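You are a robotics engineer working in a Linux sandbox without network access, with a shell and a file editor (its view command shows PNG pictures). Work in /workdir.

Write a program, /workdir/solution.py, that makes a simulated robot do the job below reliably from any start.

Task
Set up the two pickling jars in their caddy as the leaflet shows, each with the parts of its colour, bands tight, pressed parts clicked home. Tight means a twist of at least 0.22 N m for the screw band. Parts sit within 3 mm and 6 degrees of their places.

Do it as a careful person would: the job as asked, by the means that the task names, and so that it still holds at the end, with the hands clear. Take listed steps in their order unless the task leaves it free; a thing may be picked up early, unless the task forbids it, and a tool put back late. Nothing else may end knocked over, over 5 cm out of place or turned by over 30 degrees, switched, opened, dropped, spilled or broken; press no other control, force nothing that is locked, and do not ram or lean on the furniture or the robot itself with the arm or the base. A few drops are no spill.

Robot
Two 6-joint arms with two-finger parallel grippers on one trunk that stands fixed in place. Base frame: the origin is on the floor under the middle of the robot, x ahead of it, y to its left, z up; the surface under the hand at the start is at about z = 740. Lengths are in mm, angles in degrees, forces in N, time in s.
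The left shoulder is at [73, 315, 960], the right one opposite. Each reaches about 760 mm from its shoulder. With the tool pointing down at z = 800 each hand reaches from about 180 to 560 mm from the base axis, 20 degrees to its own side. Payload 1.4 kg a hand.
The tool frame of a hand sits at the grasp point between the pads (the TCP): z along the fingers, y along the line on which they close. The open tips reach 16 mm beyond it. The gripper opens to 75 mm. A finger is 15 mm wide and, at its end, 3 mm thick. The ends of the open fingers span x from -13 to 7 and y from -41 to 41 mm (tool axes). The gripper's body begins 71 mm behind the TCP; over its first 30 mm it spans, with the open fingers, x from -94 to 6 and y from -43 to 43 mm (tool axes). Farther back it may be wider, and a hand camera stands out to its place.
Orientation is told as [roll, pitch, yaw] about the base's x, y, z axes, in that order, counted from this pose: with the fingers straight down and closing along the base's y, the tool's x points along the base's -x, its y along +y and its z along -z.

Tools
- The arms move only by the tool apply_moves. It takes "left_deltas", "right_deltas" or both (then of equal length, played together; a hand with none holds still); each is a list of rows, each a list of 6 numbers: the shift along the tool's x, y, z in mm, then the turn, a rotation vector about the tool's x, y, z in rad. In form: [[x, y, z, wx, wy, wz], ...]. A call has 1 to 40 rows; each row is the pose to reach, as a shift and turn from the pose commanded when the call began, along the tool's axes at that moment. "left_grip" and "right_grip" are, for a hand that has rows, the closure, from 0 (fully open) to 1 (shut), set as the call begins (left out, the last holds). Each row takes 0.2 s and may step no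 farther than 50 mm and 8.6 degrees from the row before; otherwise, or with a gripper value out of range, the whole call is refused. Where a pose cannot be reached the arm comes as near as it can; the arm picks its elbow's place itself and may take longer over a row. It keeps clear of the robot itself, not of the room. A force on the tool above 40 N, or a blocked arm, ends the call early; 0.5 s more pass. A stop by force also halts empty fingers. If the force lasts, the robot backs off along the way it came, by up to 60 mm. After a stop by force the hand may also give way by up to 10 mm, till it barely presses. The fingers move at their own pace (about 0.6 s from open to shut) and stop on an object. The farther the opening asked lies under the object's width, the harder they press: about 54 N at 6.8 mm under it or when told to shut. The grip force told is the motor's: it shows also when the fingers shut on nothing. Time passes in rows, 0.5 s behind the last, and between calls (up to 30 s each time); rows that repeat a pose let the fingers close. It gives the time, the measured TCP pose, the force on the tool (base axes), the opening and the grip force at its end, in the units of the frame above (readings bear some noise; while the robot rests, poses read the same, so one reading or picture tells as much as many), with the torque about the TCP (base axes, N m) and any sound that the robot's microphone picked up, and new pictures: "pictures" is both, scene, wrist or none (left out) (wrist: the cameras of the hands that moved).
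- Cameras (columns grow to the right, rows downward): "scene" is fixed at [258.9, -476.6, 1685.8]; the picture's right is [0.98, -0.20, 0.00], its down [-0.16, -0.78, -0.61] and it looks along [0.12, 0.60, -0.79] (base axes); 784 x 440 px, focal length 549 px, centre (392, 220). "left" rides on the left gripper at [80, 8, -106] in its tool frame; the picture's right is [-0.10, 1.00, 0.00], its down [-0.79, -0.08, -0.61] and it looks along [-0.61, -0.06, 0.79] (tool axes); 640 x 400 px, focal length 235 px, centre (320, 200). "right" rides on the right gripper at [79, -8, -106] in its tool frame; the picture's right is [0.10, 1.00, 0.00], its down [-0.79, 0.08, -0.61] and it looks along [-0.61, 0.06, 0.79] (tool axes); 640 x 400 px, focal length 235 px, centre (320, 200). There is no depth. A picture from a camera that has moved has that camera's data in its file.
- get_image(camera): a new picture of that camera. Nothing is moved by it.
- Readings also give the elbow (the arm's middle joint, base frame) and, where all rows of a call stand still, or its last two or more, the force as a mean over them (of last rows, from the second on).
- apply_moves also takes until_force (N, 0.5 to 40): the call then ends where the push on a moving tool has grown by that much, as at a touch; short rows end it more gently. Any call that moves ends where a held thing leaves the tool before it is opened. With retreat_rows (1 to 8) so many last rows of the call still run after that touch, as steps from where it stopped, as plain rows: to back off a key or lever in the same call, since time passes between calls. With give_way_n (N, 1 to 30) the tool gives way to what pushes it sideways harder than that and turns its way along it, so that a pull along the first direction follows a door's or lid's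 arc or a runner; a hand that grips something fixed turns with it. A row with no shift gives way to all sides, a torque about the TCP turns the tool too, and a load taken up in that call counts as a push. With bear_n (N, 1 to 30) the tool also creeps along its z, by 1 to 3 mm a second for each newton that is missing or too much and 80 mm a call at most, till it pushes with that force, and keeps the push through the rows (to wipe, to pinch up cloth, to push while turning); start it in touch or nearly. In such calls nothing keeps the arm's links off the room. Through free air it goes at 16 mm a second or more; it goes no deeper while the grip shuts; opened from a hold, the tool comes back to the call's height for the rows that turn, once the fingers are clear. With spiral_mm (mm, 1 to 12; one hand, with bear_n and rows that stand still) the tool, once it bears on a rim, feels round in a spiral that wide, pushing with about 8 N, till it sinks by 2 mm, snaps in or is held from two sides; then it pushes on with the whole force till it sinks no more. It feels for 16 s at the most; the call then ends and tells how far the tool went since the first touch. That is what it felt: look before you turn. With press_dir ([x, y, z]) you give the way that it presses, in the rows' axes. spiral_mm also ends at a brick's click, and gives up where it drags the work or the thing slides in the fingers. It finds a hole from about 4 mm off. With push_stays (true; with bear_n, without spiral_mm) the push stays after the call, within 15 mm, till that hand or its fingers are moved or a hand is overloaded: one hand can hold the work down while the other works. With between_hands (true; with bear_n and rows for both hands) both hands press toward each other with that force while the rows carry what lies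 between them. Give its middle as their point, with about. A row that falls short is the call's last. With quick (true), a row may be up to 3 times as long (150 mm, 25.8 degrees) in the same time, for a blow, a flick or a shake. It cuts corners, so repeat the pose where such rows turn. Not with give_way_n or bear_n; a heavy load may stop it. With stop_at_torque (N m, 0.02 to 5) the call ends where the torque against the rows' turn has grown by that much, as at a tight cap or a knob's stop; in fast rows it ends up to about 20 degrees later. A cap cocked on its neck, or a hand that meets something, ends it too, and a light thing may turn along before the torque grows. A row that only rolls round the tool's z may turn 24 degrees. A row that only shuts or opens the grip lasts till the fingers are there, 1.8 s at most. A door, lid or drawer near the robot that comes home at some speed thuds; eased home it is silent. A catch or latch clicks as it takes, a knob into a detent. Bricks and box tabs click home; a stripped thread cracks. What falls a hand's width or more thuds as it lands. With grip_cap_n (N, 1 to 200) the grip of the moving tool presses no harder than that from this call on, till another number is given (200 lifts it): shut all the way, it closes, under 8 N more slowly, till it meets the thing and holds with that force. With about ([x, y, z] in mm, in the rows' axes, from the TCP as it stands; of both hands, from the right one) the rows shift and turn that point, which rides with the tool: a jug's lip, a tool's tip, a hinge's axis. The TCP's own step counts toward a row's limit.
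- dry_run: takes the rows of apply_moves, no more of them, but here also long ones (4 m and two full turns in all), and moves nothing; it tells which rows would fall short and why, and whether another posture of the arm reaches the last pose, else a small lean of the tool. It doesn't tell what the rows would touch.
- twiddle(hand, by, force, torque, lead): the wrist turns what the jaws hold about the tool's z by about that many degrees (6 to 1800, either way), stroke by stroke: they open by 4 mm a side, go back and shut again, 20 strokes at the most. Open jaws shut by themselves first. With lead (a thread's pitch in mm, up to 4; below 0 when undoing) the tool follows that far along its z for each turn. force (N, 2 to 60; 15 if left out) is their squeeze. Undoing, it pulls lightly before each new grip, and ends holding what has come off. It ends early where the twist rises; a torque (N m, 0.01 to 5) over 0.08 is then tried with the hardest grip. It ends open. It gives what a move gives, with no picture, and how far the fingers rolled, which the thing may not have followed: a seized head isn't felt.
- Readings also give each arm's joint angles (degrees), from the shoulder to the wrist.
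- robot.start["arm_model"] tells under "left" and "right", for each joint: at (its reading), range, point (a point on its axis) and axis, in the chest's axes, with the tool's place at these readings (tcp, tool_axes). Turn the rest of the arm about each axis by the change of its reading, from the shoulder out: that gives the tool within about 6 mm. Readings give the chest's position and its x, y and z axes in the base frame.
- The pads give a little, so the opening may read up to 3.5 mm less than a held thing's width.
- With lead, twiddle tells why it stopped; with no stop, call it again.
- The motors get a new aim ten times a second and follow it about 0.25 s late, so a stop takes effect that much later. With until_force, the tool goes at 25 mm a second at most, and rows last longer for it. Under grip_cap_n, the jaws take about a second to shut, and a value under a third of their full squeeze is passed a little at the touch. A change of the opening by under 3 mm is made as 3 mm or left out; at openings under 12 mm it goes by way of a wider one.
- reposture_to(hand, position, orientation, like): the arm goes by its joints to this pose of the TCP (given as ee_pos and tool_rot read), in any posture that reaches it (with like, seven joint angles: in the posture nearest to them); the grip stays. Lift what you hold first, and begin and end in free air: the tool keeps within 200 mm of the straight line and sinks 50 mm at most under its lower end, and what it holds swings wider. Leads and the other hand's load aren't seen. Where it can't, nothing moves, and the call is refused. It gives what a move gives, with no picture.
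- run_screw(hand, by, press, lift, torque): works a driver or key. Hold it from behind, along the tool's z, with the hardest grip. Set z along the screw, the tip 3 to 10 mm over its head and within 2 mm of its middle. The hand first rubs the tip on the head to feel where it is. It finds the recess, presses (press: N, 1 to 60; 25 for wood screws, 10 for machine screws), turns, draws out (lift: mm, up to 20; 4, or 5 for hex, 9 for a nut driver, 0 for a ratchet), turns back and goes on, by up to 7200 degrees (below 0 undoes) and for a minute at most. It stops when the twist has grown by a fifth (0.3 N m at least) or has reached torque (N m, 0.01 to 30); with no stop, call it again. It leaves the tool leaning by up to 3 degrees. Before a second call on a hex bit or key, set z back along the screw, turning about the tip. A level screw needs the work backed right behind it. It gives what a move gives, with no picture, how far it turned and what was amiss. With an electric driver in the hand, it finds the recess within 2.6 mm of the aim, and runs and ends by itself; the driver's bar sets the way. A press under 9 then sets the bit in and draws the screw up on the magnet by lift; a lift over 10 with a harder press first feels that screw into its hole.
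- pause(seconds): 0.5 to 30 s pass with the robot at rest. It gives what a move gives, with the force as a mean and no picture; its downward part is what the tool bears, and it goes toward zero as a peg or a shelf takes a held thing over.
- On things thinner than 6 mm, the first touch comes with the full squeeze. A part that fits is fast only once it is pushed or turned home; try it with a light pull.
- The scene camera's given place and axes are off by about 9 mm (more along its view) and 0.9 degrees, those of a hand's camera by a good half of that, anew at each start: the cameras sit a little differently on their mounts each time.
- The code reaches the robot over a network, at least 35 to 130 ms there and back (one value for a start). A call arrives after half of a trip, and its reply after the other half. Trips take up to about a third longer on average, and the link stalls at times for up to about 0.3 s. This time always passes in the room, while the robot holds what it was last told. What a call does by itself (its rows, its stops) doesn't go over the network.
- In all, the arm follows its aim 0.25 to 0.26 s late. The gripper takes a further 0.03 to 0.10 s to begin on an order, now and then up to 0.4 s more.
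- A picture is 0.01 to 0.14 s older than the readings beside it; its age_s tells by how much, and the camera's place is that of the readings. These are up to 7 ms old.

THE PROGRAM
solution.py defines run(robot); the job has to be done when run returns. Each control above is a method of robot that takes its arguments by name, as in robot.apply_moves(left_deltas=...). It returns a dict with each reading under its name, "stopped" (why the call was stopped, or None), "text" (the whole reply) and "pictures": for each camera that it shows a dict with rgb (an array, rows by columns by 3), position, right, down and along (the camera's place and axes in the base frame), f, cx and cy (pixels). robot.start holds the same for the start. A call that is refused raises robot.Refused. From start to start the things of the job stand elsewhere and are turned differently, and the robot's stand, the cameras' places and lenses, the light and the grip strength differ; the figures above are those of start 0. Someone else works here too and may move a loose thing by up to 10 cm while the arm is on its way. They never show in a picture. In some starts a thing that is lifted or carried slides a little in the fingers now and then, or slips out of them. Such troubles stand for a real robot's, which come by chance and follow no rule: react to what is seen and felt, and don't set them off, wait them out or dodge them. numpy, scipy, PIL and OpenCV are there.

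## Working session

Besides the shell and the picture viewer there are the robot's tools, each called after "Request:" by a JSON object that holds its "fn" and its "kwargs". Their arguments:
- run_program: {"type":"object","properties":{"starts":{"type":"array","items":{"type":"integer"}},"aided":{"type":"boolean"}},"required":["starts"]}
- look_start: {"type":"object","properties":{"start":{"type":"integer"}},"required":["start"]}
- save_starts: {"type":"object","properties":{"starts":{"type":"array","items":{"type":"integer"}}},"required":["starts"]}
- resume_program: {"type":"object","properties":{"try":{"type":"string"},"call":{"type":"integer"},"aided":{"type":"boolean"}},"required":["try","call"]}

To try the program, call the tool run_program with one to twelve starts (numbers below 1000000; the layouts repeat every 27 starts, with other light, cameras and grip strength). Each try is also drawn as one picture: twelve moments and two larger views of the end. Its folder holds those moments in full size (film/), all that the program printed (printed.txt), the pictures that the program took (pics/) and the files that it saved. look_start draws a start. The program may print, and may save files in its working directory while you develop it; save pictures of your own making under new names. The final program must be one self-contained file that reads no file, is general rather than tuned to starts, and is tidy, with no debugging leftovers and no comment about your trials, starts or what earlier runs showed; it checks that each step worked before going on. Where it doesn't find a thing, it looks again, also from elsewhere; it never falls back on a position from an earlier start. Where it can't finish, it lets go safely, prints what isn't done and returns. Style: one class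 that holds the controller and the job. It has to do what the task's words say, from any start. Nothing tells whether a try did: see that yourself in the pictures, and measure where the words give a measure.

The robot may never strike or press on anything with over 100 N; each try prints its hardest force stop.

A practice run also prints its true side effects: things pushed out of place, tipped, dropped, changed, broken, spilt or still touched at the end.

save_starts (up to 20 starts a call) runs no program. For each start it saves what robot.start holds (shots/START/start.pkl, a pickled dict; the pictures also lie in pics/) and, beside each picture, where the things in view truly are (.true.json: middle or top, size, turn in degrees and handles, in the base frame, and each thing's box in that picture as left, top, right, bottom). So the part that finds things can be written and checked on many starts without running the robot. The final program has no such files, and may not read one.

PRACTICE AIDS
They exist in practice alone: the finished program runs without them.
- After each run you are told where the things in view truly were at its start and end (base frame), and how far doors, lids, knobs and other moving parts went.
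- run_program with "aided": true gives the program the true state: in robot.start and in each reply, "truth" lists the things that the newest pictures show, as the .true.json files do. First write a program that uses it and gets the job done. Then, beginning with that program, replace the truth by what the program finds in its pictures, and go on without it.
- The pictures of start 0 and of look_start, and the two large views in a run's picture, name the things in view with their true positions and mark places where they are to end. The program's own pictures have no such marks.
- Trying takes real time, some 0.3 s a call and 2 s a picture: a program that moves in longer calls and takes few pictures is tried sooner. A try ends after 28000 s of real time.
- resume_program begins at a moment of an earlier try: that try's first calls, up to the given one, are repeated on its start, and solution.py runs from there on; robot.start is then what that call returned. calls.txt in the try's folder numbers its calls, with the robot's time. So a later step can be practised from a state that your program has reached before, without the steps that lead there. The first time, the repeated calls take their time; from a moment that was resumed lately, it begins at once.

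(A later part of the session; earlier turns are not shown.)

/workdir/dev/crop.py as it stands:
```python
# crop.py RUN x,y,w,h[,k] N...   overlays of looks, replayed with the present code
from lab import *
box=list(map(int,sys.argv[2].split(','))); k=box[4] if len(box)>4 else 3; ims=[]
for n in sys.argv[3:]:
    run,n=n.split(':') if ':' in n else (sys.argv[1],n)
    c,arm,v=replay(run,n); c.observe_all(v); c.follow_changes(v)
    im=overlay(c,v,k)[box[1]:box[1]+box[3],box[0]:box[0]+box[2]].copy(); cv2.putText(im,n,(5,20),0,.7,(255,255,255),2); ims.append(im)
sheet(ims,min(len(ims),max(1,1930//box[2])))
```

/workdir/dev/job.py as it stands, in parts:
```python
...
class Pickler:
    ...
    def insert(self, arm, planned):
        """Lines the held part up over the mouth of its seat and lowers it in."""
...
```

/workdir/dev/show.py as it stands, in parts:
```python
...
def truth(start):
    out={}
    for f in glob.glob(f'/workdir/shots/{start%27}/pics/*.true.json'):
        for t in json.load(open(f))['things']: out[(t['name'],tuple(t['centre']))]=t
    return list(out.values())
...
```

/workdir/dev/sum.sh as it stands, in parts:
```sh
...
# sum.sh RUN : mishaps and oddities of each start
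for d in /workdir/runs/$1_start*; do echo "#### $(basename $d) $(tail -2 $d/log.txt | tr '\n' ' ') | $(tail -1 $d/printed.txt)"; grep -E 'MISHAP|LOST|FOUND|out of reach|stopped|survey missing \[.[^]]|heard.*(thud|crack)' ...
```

View /workdir/v/a.png

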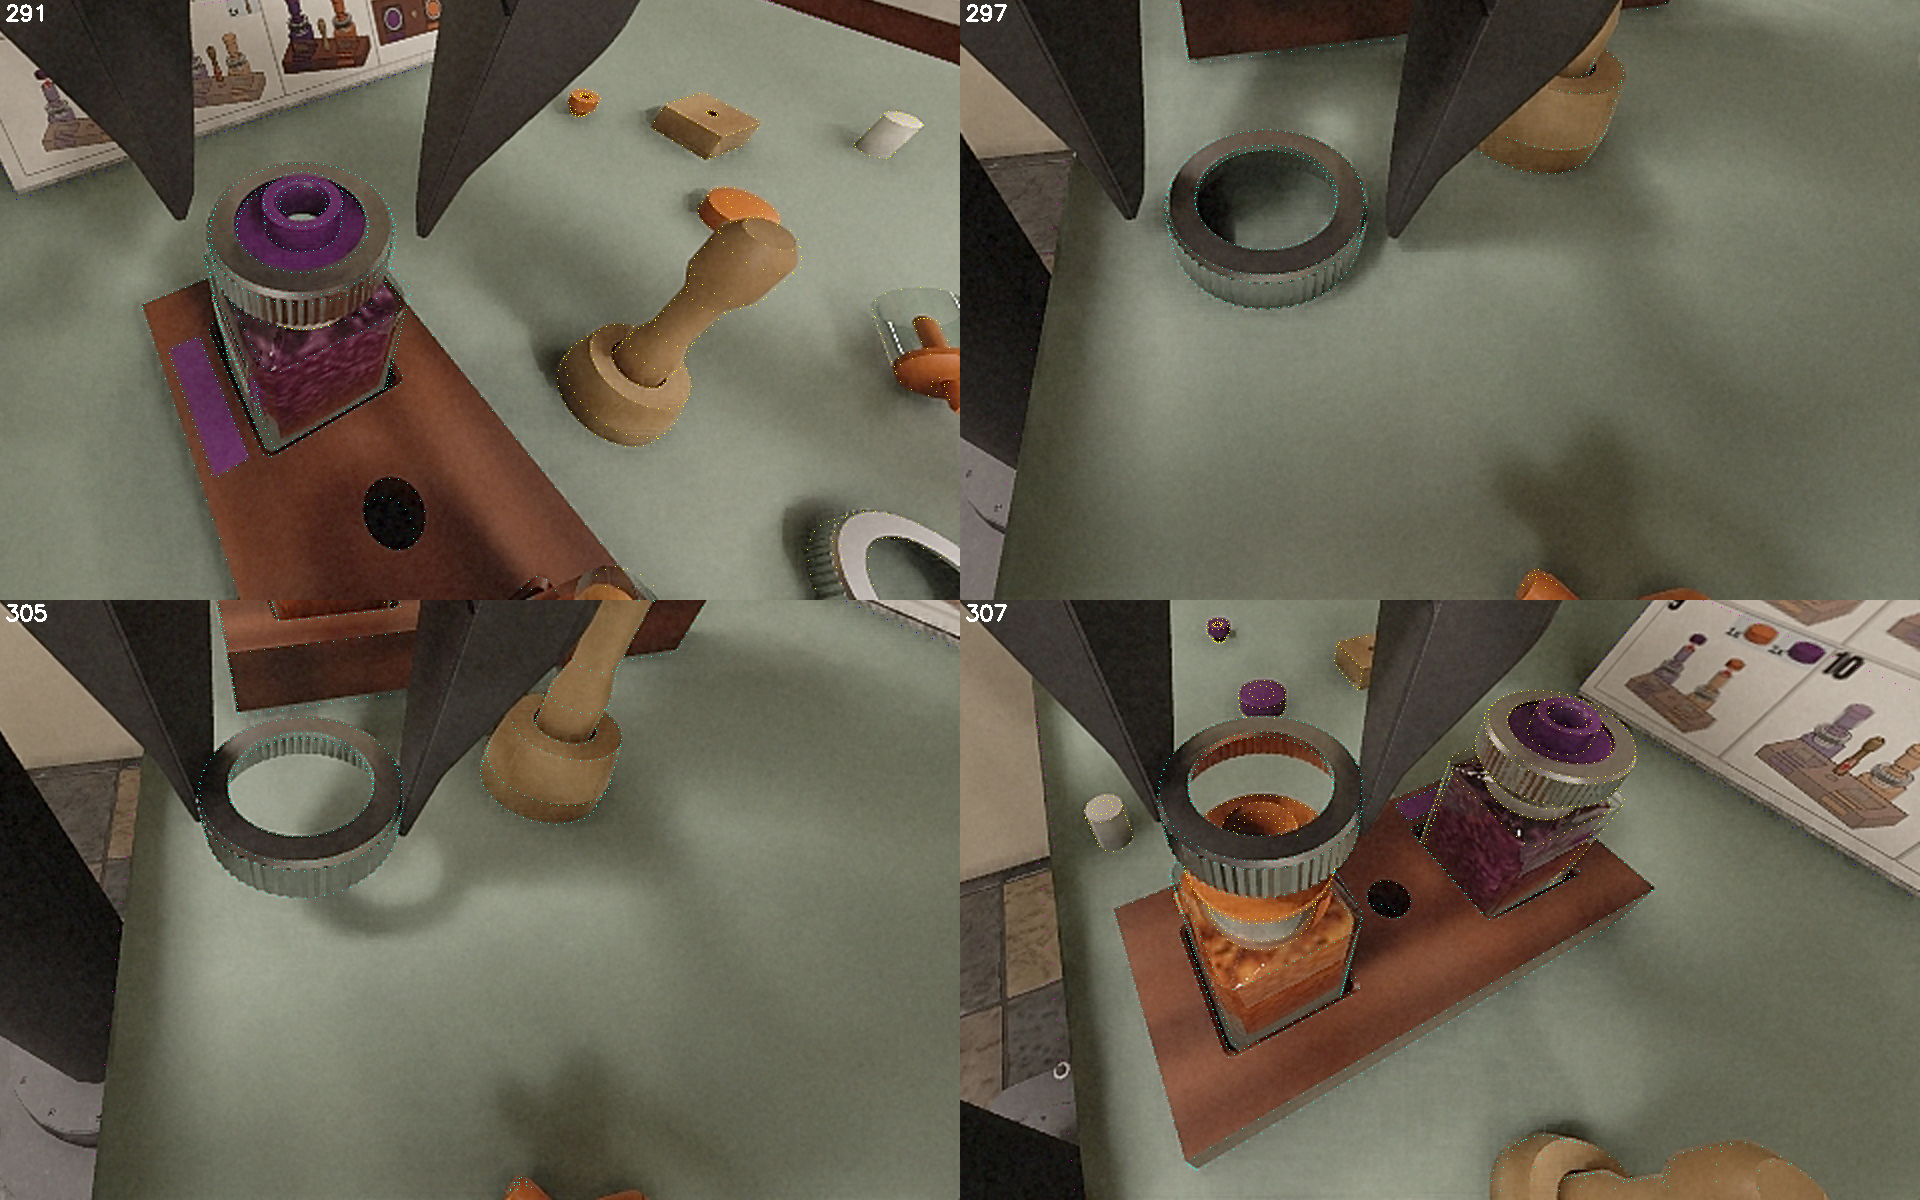

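```bash
cd /workdir; grep -n "MISHAP\|left the tool\|^==\|LOST\|FOUND" runs/024_start6/log.txt | cut -c1-150 | sed -n 12,50p; echo; awk '/== o.band/{f=1} f{print; n++} n>62{exit}' runs/024_start6/log.txt | cut -c1-210
```

```text
104:== o.lid at call 244 t 351.6 real 71280
106:== p.band at call 244 t 351.6 real 71280
131:== p.band at call 330 t 514.6 real 71535
133:== o.band at call 330 t 514.6 real 71535
144:== o.band at call 354 t 562.6 real 71575
168:== o.band at call 435 t 721.2 real 71827
175:   [448] stopped in row 14 (right hand): the held thing left the tool; the commanded pose is now the measured one
176:MISHAP [448] o.band: stopped in row 14 (right hand): the held thing left the tool; the commanded pose is now the measured one ['g', 'insert', 'tra
178:== o.band at call 452 t 753.5 real 71864
209:MISHAP [483] o.band: it can't be found []
211:== o.band at call 487 t 863.1 real 71921
242:MISHAP [520] o.band: it can't be found []
244:== o.band at call 524 t 991.9 real 71984
275:MISHAP [555] o.band: it can't be found []
277:== o.band at call 559 t 1103.8 real 72044
308:MISHAP [592] o.band: it can't be found []
310:== o.band at call 596 t 1232.6 real 72109
341:MISHAP [627] o.band: it can't be found []
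343:== o.band at call 631 t 1345.4 real 72168
374:MISHAP [664] o.band: it can't be found []
376:== o.band at call 668 t 1474.7 real 72234
407:MISHAP [699] o.band: it can't be found []
409:== o.band at call 703 t 1587.0 real 72295
440:MISHAP [736] o.band: it can't be found []
442:== o.band at call 740 t 1717.1 real 72362
473:MISHAP [771] o.band: it can't be found []
475:== o.band at call 775 t 1829.6 real 72419
506:MISHAP [808] o.band: it can't be found []
508:== o.band at call 812 t 1958.8 real 72476
539:MISHAP [843] o.band: it can't be found []
540:== p.grommet at call 843 t 2065.8 real 72531
547:   [859] stopped in row 11 (right hand): the held thing left the tool; the commanded pose is now the measured one
548:MISHAP [859] p.grommet: stopped in row 11 (right hand): the held thing left the tool; the commanded pose is now the measured one ['g', 'insert', '
550:== p.grommet at call 863 t 2103.3 real 72554
552:   look 865: o.jar!(70,0.14,0.24) o.lid!(123,0.11,0.15) FOUND p.grommet [506.  79. 740.]
556:MISHAP [870] p.grommet: it isn't seen where it was ['pick', 'sight']
558:== p.grommet at call 874 t 2129.6 real 72571
570:   look 887: FOUND p.grommet [507.  81. 740.]
574:MISHAP [891] p.grommet: it isn't seen where it was ['pick', 'sight']

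== o.band at call 330 t 514.6 real 71535
 plan o.band left cost 15.3 [645. 100. 759.] yaw -15 lean -35 -> RELAY [376. -76. 759.] yaw -48 lean -35 (1.8s)
   look 334: o.band(240,0.96,0.80)
   look 337: o.band(247,0.97,0.79)
  close_on [337-342]  F [-0.2  0.3  1.1] Mz 0.03 w 56.5
   look 344: o.band(245,0.97,0.76)
 plan o.band left cost 11.8 held -> RELAY [376. -76. 758.] yaw -48 lean -35 (1.9s)
   look 346: o.band(245,0.70,0.87)
  bear [348-350] 1  F [-1.1  0.8  0.3] Mz 0.03 w 56.5
   look 354: o.band(235,0.81,0.85)
  set_down [344-354]  F [ 0.8 -0.2 -0.8] Mz 0.02 w 73.5
== o.band at call 354 t 562.6 real 71575
 plan o.band right cost 4.5 [378. -81. 759.] yaw 27 lean -10 -> seat [ 515. -148.  862.] yaw 11 lean -10 (0.1s)
   look 358: p.jar!(27,1.00,0.32) o.band(242,0.86,0.80)
   look 360: o.band(254,0.87,0.74)
  close_on [360-364]  F [-0.1 -0.2  1.2] Mz 0.0 w 56.5
   look 366: o.band(253,0.86,0.73)
 plan o.band right cost 4.3 held -> seat [ 515. -148.  861.] yaw 11 lean -10 (0.0s)
   look 368: o.lid(118,0.75,0.69) o.band(253,0.93,0.77) off [-0.4 -0.3 31.1] tilt 0.5
   look 372: o.jar(93,0.83,0.70) o.lid(121,0.70,0.79) o.band(259,0.85,0.68) off [-0.   0.1 14.7] tilt 0.2
  bear [373-375] 4 off [0.3 0.4 6. ] tilt 0.1 F [1.4 0.2 1.9] Mz 0.02 w 56.3
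  insert [366-375] off [0.3 0.4 6. ] tilt 0.1 F [1.4 0.2 1.9] Mz 0.02 w 56.3
   look 382: o.jar(89,0.81,0.76) o.lid(115,0.83,0.75) o.band(257,0.82,0.84)
  close_on [382-388] off [ 0.6 -0.2  4.8] tilt 0.4 F [1.9 0.6 0.2] Mz 0.0 w 56.3
   look 395: o.jar(90,0.81,0.75) o.lid(109,0.95,0.75) o.band(249,0.82,0.82)
  close_on [395-400] off [ 1.  -0.3  3.5] tilt 0.3 F [-0.5 -0.3  0.6] Mz 0.0 w 57.0
   look 407: o.jar(84,0.81,0.76) o.lid(102,1.00,0.71) o.band(246,0.81,0.79)
  close_on [407-413] off [ 0.5 -0.2  2.2] tilt 0.2 F [ 0.8 -0.   2.1] Mz 0.02 w 56.5
   look 420: o.jar(83,0.78,0.82) o.lid(102,1.00,0.72) o.band(251,0.74,0.81)
  close_on [420-426] off [ 0.3 -0.1  1. ] tilt 0.3 F [ 1.4  0.2 -0. ] Mz -0.01 w 55.7
   [428] stopped in row 26 (right hand): the torque grew by the amount asked; the commanded pose is now the measured one
  tight [428-431] off [ 2.1 -0.7 -0.3] tilt 0.4 F [2.6 0.2 2. ] Mz 0.09 w 55.4 True
  tighten [375-431] off [ 2.1 -0.7 -0.3] tilt 0.4 F [2.6 0.2 2. ] Mz 0.09 w 55.4
   look 435: o.jar!(121,0.30,0.38) p.lid!(46,0.63,0.34) o.lid!(113,0.15,0.37) o.band(212,0.80,0.82)
  leave [431-435]  F [-2.1 -0.3  0.4] Mz 0.02 w 67.5
== o.band at call 435 t 721.2 real 71827
 plan o.band right cost 8.9 [ 518. -149.  862.] yaw 84 lean -10 -> seat [ 517. -153.  862.] yaw 12 lean -10 (1.8s)
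   look 439: o.lid(90,1.00,0.41) o.band(207,0.95,0.90)
   look 441: o.jar(133,0.50,0.49) o.lid!(102,0.59,0.32) o.band(206,0.88,0.95)
  close_on [441-445] off [-0.1 -1.8 -0.5] tilt 0.4 F [ 2.2  0.7 -0.2] Mz -0.03 w 57.2
   look 447: o.jar(131,0.56,0.50) o.lid!(138,0.59,0.21) o.band(258,0.76,0.82) off [-0.6 -1.8 17.2] tilt 0.4
 plan o.band right cost 4.2 held -> seat [ 514. -149.  859.] yaw 12 lean -10 (0.0s)
   [448] stopped in row 14 (right hand): the held thing left the tool; the commanded pose is now the measured one
MISHAP [448] o.band: stopped in row 14 (right hand): the held thing left the tool; the commanded pose is now the measured one ['g', 'insert', 'travel', 'follow', 'send']
  recover [448-452]  F [-2.5  0.1 -0.5] Mz 0.03 w 75.0
== o.band at call 452 t 753.5 real 71864
  inspect [ 526. -139.  740.]
   look 454: o.jar!(130,0.42,0.29) o.lid!(150,0.35,0.18)
  inspect [ 526. -139.  740.]
   look 456: o.jar!(130,0.39,0.31) o.lid!(145,0.41,0.20)
  inspect [ 526. -139.  740.]
   look 458: o.lid!(99,0.49,0.30)
  inspect [ 300. -680.  740.]
   look 460:
  inspect [ 600. -680.  740.]
   look 462:
  inspect [ 300. -460.  740.]
   look 464:
  inspect [ 600. -460.  740.]
   look 466:
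  inspect [ 300. -240.  740.]
   look 468: o.jar!(45,1.00,0.30) o.lid!(53,0.13,0.32)
  inspect [ 600. -240.  740.]
```

```bash
cd /workdir; sed -n '540,600p' runs/024_start6/log.txt | cut -c1-170; grep -n "MISHAP\|left the tool" runs/024_start6/log.txt | tail -12 | cut -c1-120
```

```text
== p.grommet at call 843 t 2065.8 real 72531
 plan p.grommet right cost 3.2 [360. 192. 766.] yaw 60 lean -25 -> seat [ 576. -268.  884.] yaw -5 lean -25 (0.1s)
   look 847: p.grommet(81,1.00,0.83)
   look 850: p.grommet(94,1.00,0.77)
  close_on [850-856]  F [-0.3  0.1  0. ] Mz 0.0 w 18.3
   look 858: p.grommet(80,0.56,0.44)
 plan p.grommet right cost 1.8 held -> seat [ 577. -268.  886.] yaw -5 lean -26 (0.0s)
   [859] stopped in row 11 (right hand): the held thing left the tool; the commanded pose is now the measured one
MISHAP [859] p.grommet: stopped in row 11 (right hand): the held thing left the tool; the commanded pose is now the measured one ['g', 'insert', 'travel', 'follow', 'send
  recover [859-863]  F [-2.3 -1.9 -0.9] Mz -0.03 w 74.8
== p.grommet at call 863 t 2103.3 real 72554
  inspect [512.  26. 740.]
   look 865: o.jar!(70,0.14,0.24) o.lid!(123,0.11,0.15) FOUND p.grommet [506.  79. 740.]
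 plan p.grommet left cost 8.8 [503.  79. 766.] yaw 0 lean -10 -> RELAY [318.   2. 766.] yaw -48 lean -10 (2.2s)
   look 869: o.jar!(38,1.00,0.31) p.grommet!(69,0.63,0.19) p.airlock(217,0.96,0.52) .block(83,0.96,0.98)
   look 870: o.jar!(40,1.00,0.33) p.grommet!(68,0.76,0.28) p.airlock(217,0.95,0.51) .block(81,0.97,0.98)
MISHAP [870] p.grommet: it isn't seen where it was ['pick', 'sight']
  recover [870-874]  F [ 1.4 -0.6  0.5] Mz 0.02 w 53.5
== p.grommet at call 874 t 2129.6 real 72571
  inspect [506.  79. 740.]
   look 876:
  inspect [506.  79. 740.]
   look 879: o.jar!(36,1.00,0.34)
  inspect [506.  79. 740.]
   look 881: o.jar!(57,0.10,0.42)
  inspect [300. 420. 740.]
   look 883:
  inspect [600. 420. 740.]
   look 885:
  inspect [300. 200. 740.]
   look 887: FOUND p.grommet [507.  81. 740.]
 plan p.grommet left cost 9.0 [505.  81. 766.] yaw -0 lean -10 -> RELAY [318.   2. 766.] yaw -48 lean -10 (2.2s)
   look 890: o.jar!(39,1.00,0.31) p.grommet!(70,0.75,0.28) p.airlock(214,0.95,0.54) .block(84,0.96,0.98)
   look 891: o.jar!(40,1.00,0.29) p.grommet!(69,0.76,0.24) p.airlock(214,0.95,0.55) .block(84,0.95,0.99)
MISHAP [891] p.grommet: it isn't seen where it was ['pick', 'sight']
  recover [891-895]  F [-1.3 -0.3 -0.8] Mz 0.01 w 53.5
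== p.grommet at call 895 t 2191.0 real 72604
  inspect [507.  81. 740.]
   look 897:
  inspect [507.  81. 740.]
   look 900: o.jar!(37,1.00,0.29)
  inspect [507.  81. 740.]
   look 902: p.jar!(40,0.03,0.60) o.jar!(54,0.16,0.52) FOUND p.grommet [506.  84. 740.]
 plan p.grommet left cost 9.3 [503.  84. 766.] yaw 0 lean -10 -> RELAY [318.   2. 766.] yaw -48 lean -10 (2.3s)
   look 905: o.jar!(38,1.00,0.26) p.grommet!(70,0.78,0.27) p.airlock(224,0.94,0.60) .block(84,0.94,0.97)
   look 906: o.jar!(39,1.00,0.25) p.grommet!(70,0.80,0.30) p.airlock(221,0.94,0.56) .block(83,0.94,0.97)
MISHAP [906] p.grommet: it isn't seen where it was ['pick', 'sight']
  recover [906-910]  F [ 0.7  0.1 -0.5] Mz -0.01 w 53.5
== p.grommet at call 910 t 2231.2 real 72629
  inspect [506.  84. 740.]
   look 912:
  inspect [506.  84. 740.]
   look 915: o.jar!(34,1.00,0.34)
  inspect [506.  84. 740.]
   look 917: p.jar!(40,0.04,0.52) o.jar!(56,0.13,0.39)
  inspect [300. 420. 740.]
   look 919:
  inspect [600. 420. 740.]
   look 921:
  inspect [300. 200. 740.]
   look 923: FOUND p.grommet [507.  81. 740.]
574:MISHAP [891] p.grommet: it isn't seen where it was ['pick', 'sight']
586:MISHAP [906] p.grommet: it isn't seen where it was ['pick', 'sight']
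607:MISHAP [936] p.grommet: it isn't seen where it was ['lift', 'sight']
611:   [939] stopped in row 15 (left hand): the held thing left the tool; the commanded pose is now the measured one
612:MISHAP [939] p.grommet: stopped in row 15 (left hand): the held thing left the tool; the commanded pose is now the m
626:MISHAP [964] p.grommet: a pose is out of reach ['g', 'insert', 'g', 'settle', 'glide', 'glide']
634:MISHAP [978] p.grommet: it isn't seen where it was ['g', 'set_down', 'sight']
645:MISHAP [995] p.grommet: it isn't seen where it was ['lift', 'sight']
651:MISHAP [1000] p.grommet: it isn't seen where it was ['g', 'insert', 'sight']
671:MISHAP [1042] p.grommet: it isn't seen where it was ['g', 'insert', 'sight']
677:MISHAP [1047] p.grommet: it isn't seen where it was ['g', 'insert', 'sight']
683:MISHAP [1052] p.grommet: it isn't seen where it was ['g', 'insert', 'sight']
```

```bash
cd /workdir; python dev/crop.py 024_start6 1000,750,480,500,4 850 858 869 936 $(ls runs/024_start6/look_9[4-9]*.pkl | sed 's/.*look_//;s/.pkl//' | sort -n | sed -n '2p;4p;7p;10p' | tr '\n' ' ')
```

```text
(no output)
```

View /workdir/v/a.png

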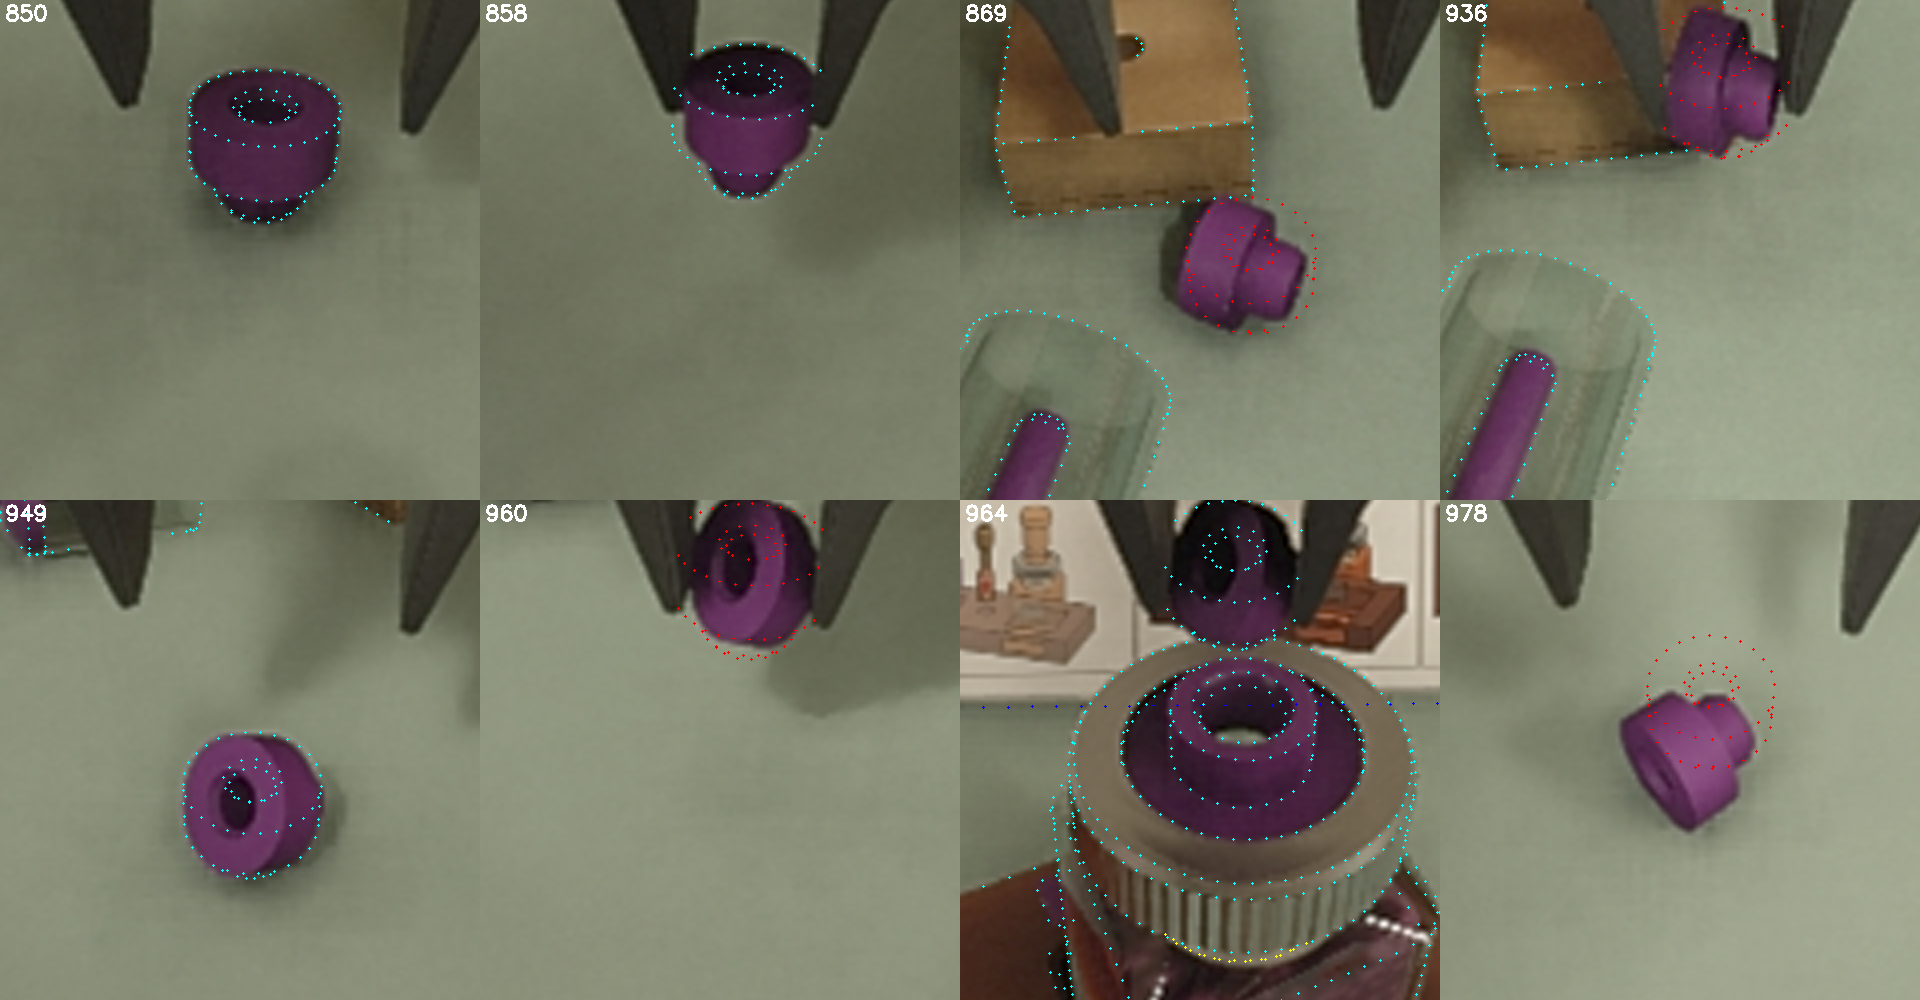

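```bash
cd /workdir; grep -n "MISHAP\|left the tool\|LOST\|FOUND\|out of reach" runs/024_start1/log.txt | cut -c1-170 | awk '{k=$0; gsub(/[0-9]/,"",k); if(c[k]++<2) print}'; awk '/== p.airlock/{f=1} f{print; n++} n>22{exit}' runs/024_start1/log.txt | cut -c1-170;  awk '/== .tamper/{f=1} f{print; n++} n>22{exit}' runs/024_start1/log.txt | cut -c1-170
```

```text
27:MISHAP [80] o.jar: its seat isn't where it was ['g', 'insert']
240:MISHAP [593] p.airlock: it isn't seen where it was ['pick', 'sight']
244:   look 599: FOUND p.airlock [715. 190. 756.]
248:MISHAP [603] p.airlock: it isn't seen where it was ['pick', 'sight']
252:   look 609: .caddy!(30,0.70,0.13) FOUND p.airlock [827. 178. 756.]
253:MISHAP [609] p.airlock: there is no way to take it there ['plan', 'plan']
256:MISHAP [613] p.airlock: there is no way to take it there ['plan', 'plan']
350:   look 789: p.airlock!(58,0.01,0.05) .tamper(177,0.96,0.66) LOST p.airlock [824. 178. 756.]
352:   look 791: p.lid(13,1.00,0.51) o.band(74,0.89,0.82) p.band(36,0.99,0.85) p.grommet(27,1.00,0.87) o.airlock(113,0.36,0.73) o.cap(186,0.70,0.57) .tamper(32,0.74,0.87)
355:MISHAP [795] .tamper: it isn't seen where it was ['g', 'insert', 'line_up', 'sight']
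362:MISHAP [805] .tamper: it isn't seen where it was ['g', 'insert', 'line_up', 'sight']
375:MISHAP [822] .tamper: it isn't seen where it was ['g', 'insert', 'sight']
388:MISHAP [838] .tamper: it isn't seen where it was ['g', 'insert', 'sight']
393:MISHAP [842] .tamper: a pose is out of reach ['g', 'insert', 'g', 'settle', 'glide', 'glide']
398:MISHAP [846] .tamper: its seat isn't where it was ['g', 'insert']
412:MISHAP [869] .tamper: it isn't seen where it was ['pick', 'sight']
418:MISHAP [877] .tamper: it isn't seen where it was ['pick', 'sight']
== p.airlock at call 584 t 926.4 real 72174
 plan p.airlock left cost 8.0 [675. 215. 763.] yaw -32 lean -40 -> seat [494.   7. 907.] yaw -144 lean 50 (5.6s)
   look 588: p.airlock(202,0.17,0.57)
   look 592: p.airlock!(221,0.06,0.56)
   look 593: p.airlock!(221,0.13,0.26)
MISHAP [593] p.airlock: it isn't seen where it was ['pick', 'sight']
  recover [593-597]  F [3.  0.3 0.9] Mz -0.02 w 64.7
== p.airlock at call 597 t 957.7 real 72196
  inspect [714. 191. 756.]
   look 599: FOUND p.airlock [715. 190. 756.]
 plan p.airlock left cost 8.1 [676. 215. 763.] yaw -32 lean -40 -> seat [494.   8. 907.] yaw -144 lean 50 (5.5s)
   look 602: p.airlock!(203,0.17,0.53)
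   look 603: p.airlock!(215,0.24,0.20)
MISHAP [603] p.airlock: it isn't seen where it was ['pick', 'sight']
  recover [603-607]  F [ 2.9  0.2 -0.5] Mz -0.03 w 64.7
== p.airlock at call 607 t 977.4 real 72212
  inspect [715. 190. 756.]
   look 609: .caddy!(30,0.70,0.13) FOUND p.airlock [827. 178. 756.]
MISHAP [609] p.airlock: there is no way to take it there ['plan', 'plan']
  recover [609-613]  F [ 4.3 -1.5  1.3] Mz -0.04 w 74.9
== p.airlock at call 613 t 992.1 real 72225
MISHAP [613] p.airlock: there is no way to take it there ['plan', 'plan']
  recover [613-617]  F [2.2 0.1 0.6] Mz 0.01 w 74.9
== .tamper at call 776 t 1261.9 real 72501
 plan .tamper right cost 1.7 [ 336. -119.  851.] yaw 30 lean -15 -> seat [499. -60. 850.] yaw 73 lean -15 (0.1s)
   look 779: p.airlock!(50,0.00,0.04) .tamper(134,1.00,0.70)
   look 781: .tamper(151,1.00,0.69)
  close_on [781-787]  F [ 0.1 -0.1 -0.1] Mz -0.01 w 21.1
   look 789: p.airlock!(58,0.01,0.05) .tamper(177,0.96,0.66) LOST p.airlock [824. 178. 756.]
 plan .tamper right cost 1.6 held -> seat [498. -61. 849.] yaw 73 lean -14 (0.0s)
   look 791: p.lid(13,1.00,0.51) o.band(74,0.89,0.82) p.band(36,0.99,0.85) p.grommet(27,1.00,0.87) o.airlock(113,0.36,0.73) o.cap(186,0.70,0.57) .tamper(32,0.74,0.87) off
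   look 794: p.lid(12,1.00,0.50) o.lid(15,1.00,0.68) o.band(94,0.88,0.85) p.band(24,0.89,0.81) p.grommet(26,1.00,0.70) o.airlock(124,0.33,0.79) o.cap(175,0.62,0.56) off [
   look 795: p.lid(12,1.00,0.44) o.lid(15,1.00,0.68) o.band(94,0.89,0.83) p.band(24,0.89,0.75) p.grommet(27,1.00,0.69) o.airlock(123,0.32,0.79) o.cap(175,0.60,0.55) off [
MISHAP [795] .tamper: it isn't seen where it was ['g', 'insert', 'line_up', 'sight']
  recover [795-797] off [-1.   1.  68.7] tilt 0.5 F [-2.9 -0.3 -0.9] Mz -0.01 w 21.1
== .tamper at call 797 t 1293.9 real 72528
 plan .tamper right cost 1.6 held -> seat [498. -61. 849.] yaw 73 lean -14 (0.0s)
   look 799: p.lid!(13,1.00,0.26) o.lid(12,1.00,0.83) o.band(82,0.87,0.86) p.band(32,0.98,0.89) p.grommet(30,1.00,0.80) o.airlock(113,0.32,0.79) o.cap(184,0.68,0.57) .tam
   look 804: o.lid(16,1.00,0.67) o.band(107,0.86,0.78) p.band(22,0.86,0.83) p.grommet(26,1.00,0.77) o.airlock(128,0.34,0.81) o.cap(174,0.60,0.56) off [-0.1  1.7 28.6] til
   look 805: o.lid(16,1.00,0.68) o.band(109,0.85,0.79) p.band(22,0.86,0.84) p.grommet(26,1.00,0.75) o.airlock(128,0.34,0.80) o.cap(174,0.61,0.56) off [-0.1  1.8 28.6] til
MISHAP [805] .tamper: it isn't seen where it was ['g', 'insert', 'line_up', 'sight']
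  recover [805-807]  F [-2.4 -0.3 -1.2] Mz 0.01 w 21.1
== .tamper at call 807 t 1303.2 real 72538
 plan .tamper right cost 1.1 held -> seat [497. -63. 850.] yaw 73 lean -14 (0.0s)
   look 809: p.lid(16,1.00,0.53) o.lid(14,1.00,0.78) o.band(110,0.85,0.82) p.band(31,0.93,0.93) p.grommet(27,1.00,0.86) o.airlock(118,0.31,0.82) o.cap(176,0.70,0.57) .tam
   look 816: o.lid(23,1.00,0.48) o.band(119,0.87,0.79) p.grommet(26,0.83,0.66) o.airlock(134,0.37,0.81) o.cap(168,0.58,0.56) off [ 1.4  0.8 27. ] tilt 0.2
```

```bash
cd /workdir; python dev/crop.py 024_start1 640,400,640,640,3 588 592 599 789 791 794; grep "p.airlock" runs/024_start1/log.txt | head -1 | grep -o "p.airlock[^o]*"; python - <<'E'
import sys; sys.path.insert(0,'dev')
from show import *
print([(t['name'],t['centre'],t['yaw']) for t in truth(1) if 'airlock' in t['name']])
E
```

```text
p.airlock[716. 192.] 
[('purple airlock', [676.0, 209.0, 756.0], -32.0)]
```

View /workdir/v/a.png

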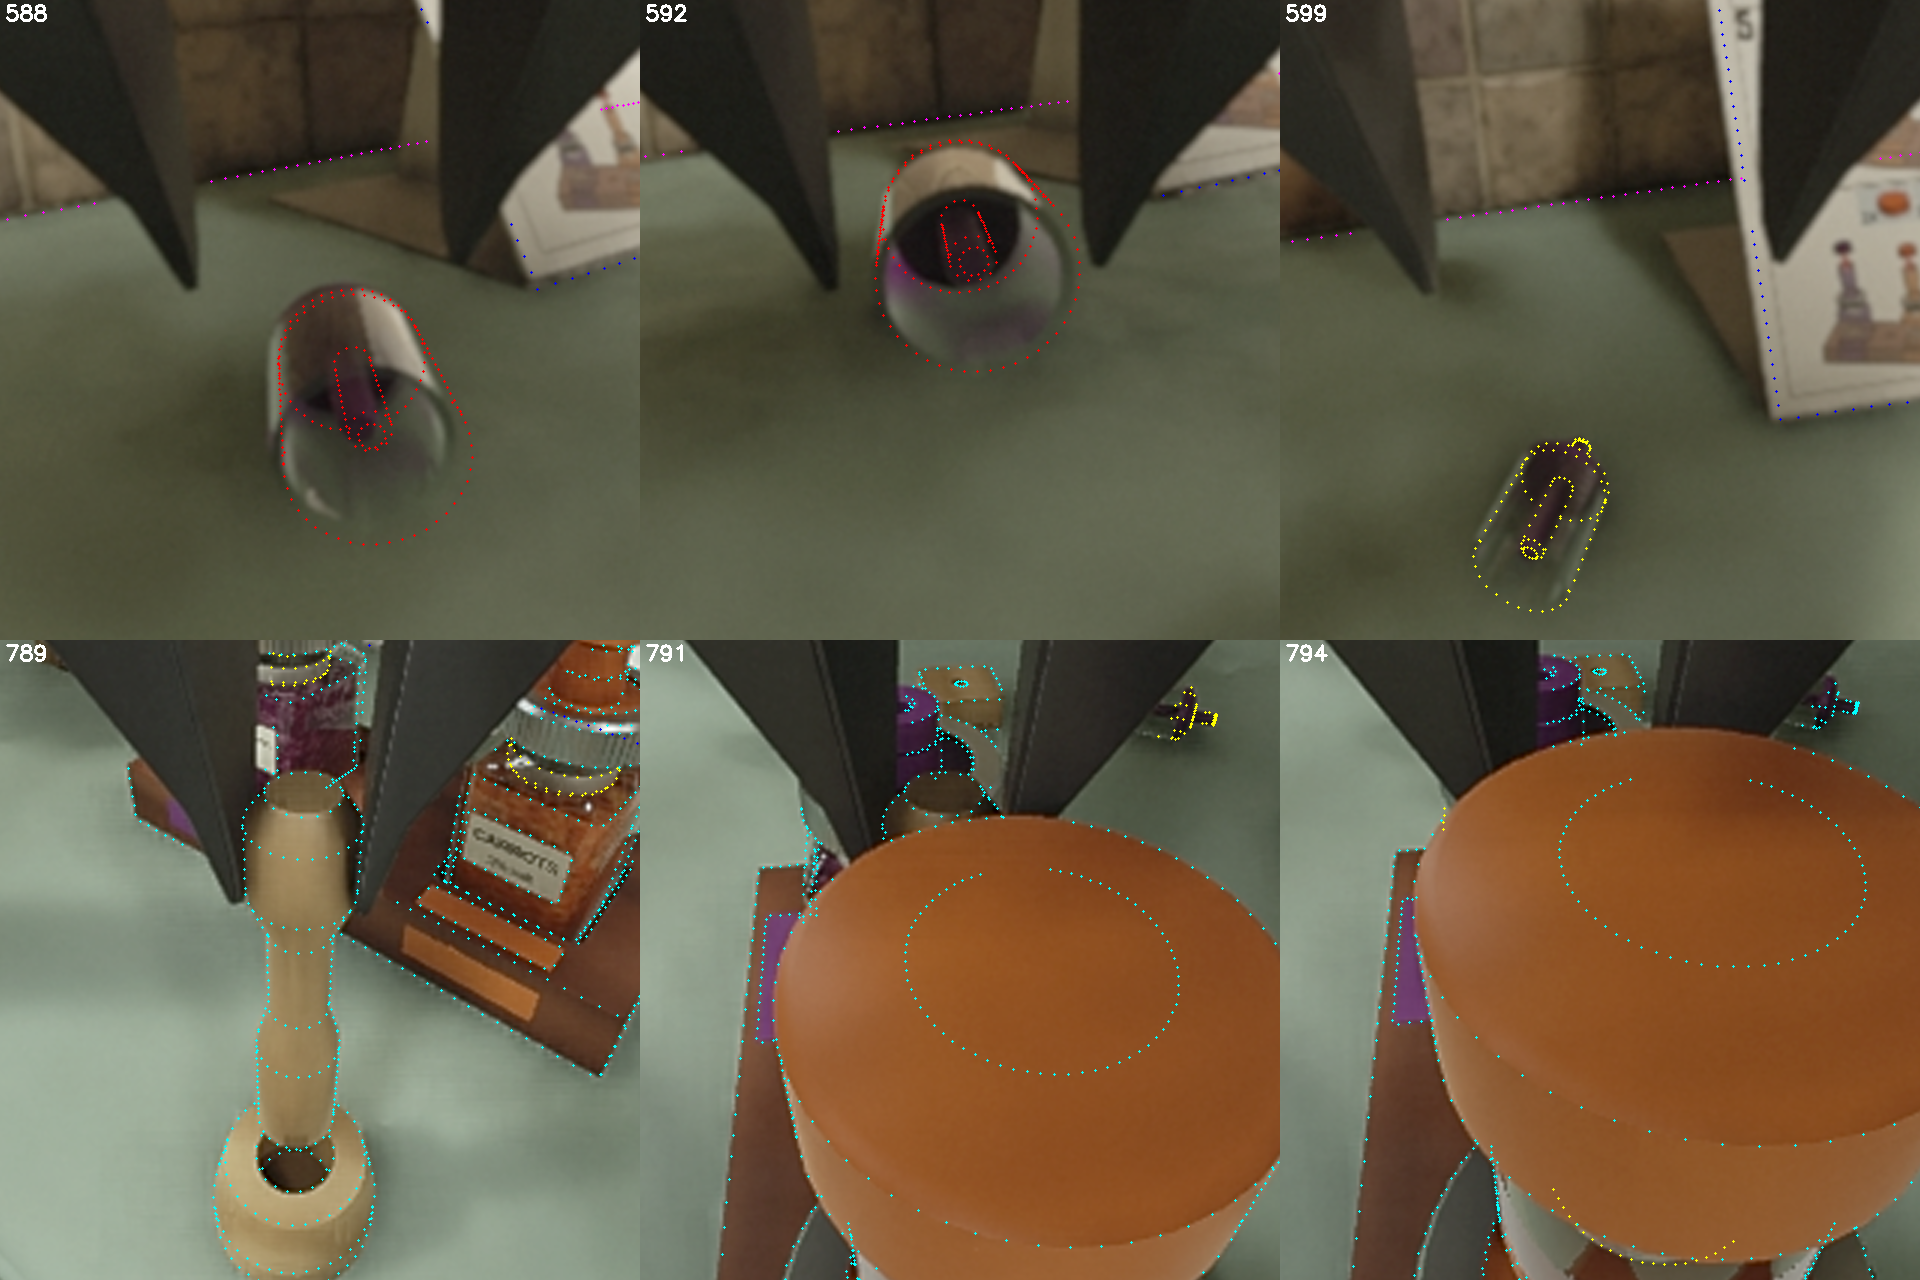

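```bash
cd /workdir; for s in 3 25; do grep -n "MISHAP\|left the tool\|LOST\|FOUND\|out of reach" runs/024_start$s/log.txt | sed -E 's/look ([0-9]+):.*((LOST|FOUND) [a-z.]+ \[[^]]*\])/look \1 \2/' | cut -c1-190 | awk '{k=$0; gsub(/[0-9]/,"",k); if(c[k]++<2) print}'; done; grep -B14 -m1 "LOST .caddy" runs/024_start3/log.txt | cut -c1-200;  python - <<'E'
import sys; sys.path.insert(0,'dev')
from show import *
print([(t['name'],t['centre'],t['yaw']) for t in truth(3) if 'caddy' in t['name']])
E
```

```text
93:MISHAP [208] o.lid: it isn't seen where it was ['pick', 'sight']
97:   look 214 FOUND o.lid [ 419. -351.  740.]
99:   look 217 LOST .caddy [ 556. -193.  740.]
105:MISHAP [228] o.lid: its seat isn't where it was ['g', 'insert']
110:MISHAP [232] o.lid: its seat isn't where it was ['g', 'insert']
173:   look 289 FOUND .caddy [ 521. -322.  740.]
324:MISHAP [642] p.cap: there is no way to take it there ['plan', 'plan']
327:MISHAP [646] p.cap: there is no way to take it there ['plan', 'plan']
95:   [232] stopped in row 5 (left hand): the held thing left the tool; the commanded pose is now the measured one
96:MISHAP [232] p.lid: stopped in row 5 (left hand): the held thing left the tool; the commanded pose is now the measured one ['lift', 'glide', 'glide', 'follow', 'send']
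100:   look 239 FOUND p.lid [444. -17. 740.]
118:   look 275 LOST o.lid [ 433. -249.  740.]
120:MISHAP [276] o.lid: it isn't seen where it was ['pick', 'sight']
124:   look 282 FOUND o.lid [ 504. -182.  740.]
145:MISHAP [345] o.lid: a pose is out of reach ['g', 'leave', 'glide', 'glide']
161:MISHAP [380] p.band: a pose is out of reach ['g', 'tighten', 'g', 'close_on', 'g', 'settle', 'glide', 'glide']
175:MISHAP [443] p.band: a pose is out of reach ['g', 'tighten', 'g', 'close_on', 'g', 'settle', 'glide', 'glide']
194:MISHAP [494] o.band: there is no way to take it there ['plan', 'plan']
197:MISHAP [498] o.band: there is no way to take it there ['plan', 'plan']
249:MISHAP [587] p.grommet: stopped in row 12 (left hand): the arm was blocked (hand on something outside); the commanded pose is now the measured one ['g', 'press', 'send']
280:MISHAP [669] p.airlock: stopped in row 5 (left hand): the arm was blocked; the commanded pose is now the measured one ['g', 'insert', '<genexpr>', 'sink', 'g', 'bear', 'send']
325:MISHAP [779] p.cap: there is no way to take it there ['plan', 'plan']
328:MISHAP [783] p.cap: there is no way to take it there ['plan', 'plan']
   look 204: p.jar(187,0.51,0.73) p.weight(135,0.91,0.65)
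  leave [200-204]  F [-0.2  0.2 -1.7] Mz -0.01 w 23.9
== p.weight at call 204 t 342.3 real 71231
 DONE p.weight [ 0.1 -0.9  0.3] tilt 0.2 
== o.lid at call 204 t 342.3 real 71231
 plan o.lid right cost 1.5 [ 413. -352.  766.] yaw -0 lean -15 -> seat [ 552. -260.  873.] yaw 15 lean -15 (0.1s)
   look 207: p.jar!(171,0.28,0.07) o.jar!(194,0.00,0.32) o.airlock!(30,0.40,0.02) .caddy!(366,0.54,0.09)
   look 208: p.jar!(151,0.00,0.08) o.jar!(199,0.00,0.30) o.airlock!(27,0.27,0.04) .caddy!(358,0.53,0.09)
MISHAP [208] o.lid: it isn't seen where it was ['pick', 'sight']
  recover [208-212]  F [-0.9  0.4 -0.9] Mz -0.01 w 55.6
== o.lid at call 212 t 360.7 real 71256
  inspect [ 416. -352.  740.]
   look 214: o.jar!(66,1.00,0.03) o.airlock!(174,0.88,0.71) .caddy!(129,0.55,0.05) FOUND o.lid [ 419. -351.  740.]
 plan o.lid right cost 1.5 [ 415. -351.  766.] yaw 0 lean -15 -> seat [ 552. -261.  873.] yaw 15 lean -15 (0.1s)
   look 217: p.jar!(113,0.00,0.09) o.lid(163,1.00,0.76) .caddy!(204,0.50,0.08) LOST p.jar [ 554. -126.  751.] LOST o.jar [ 556. -259.  750.] LOST p.weight [ 552. -126.  824.] LOST o.weight [ 556. -259
[('jar caddy', [555.0, -200.0, 757.0], -90.0)]
```

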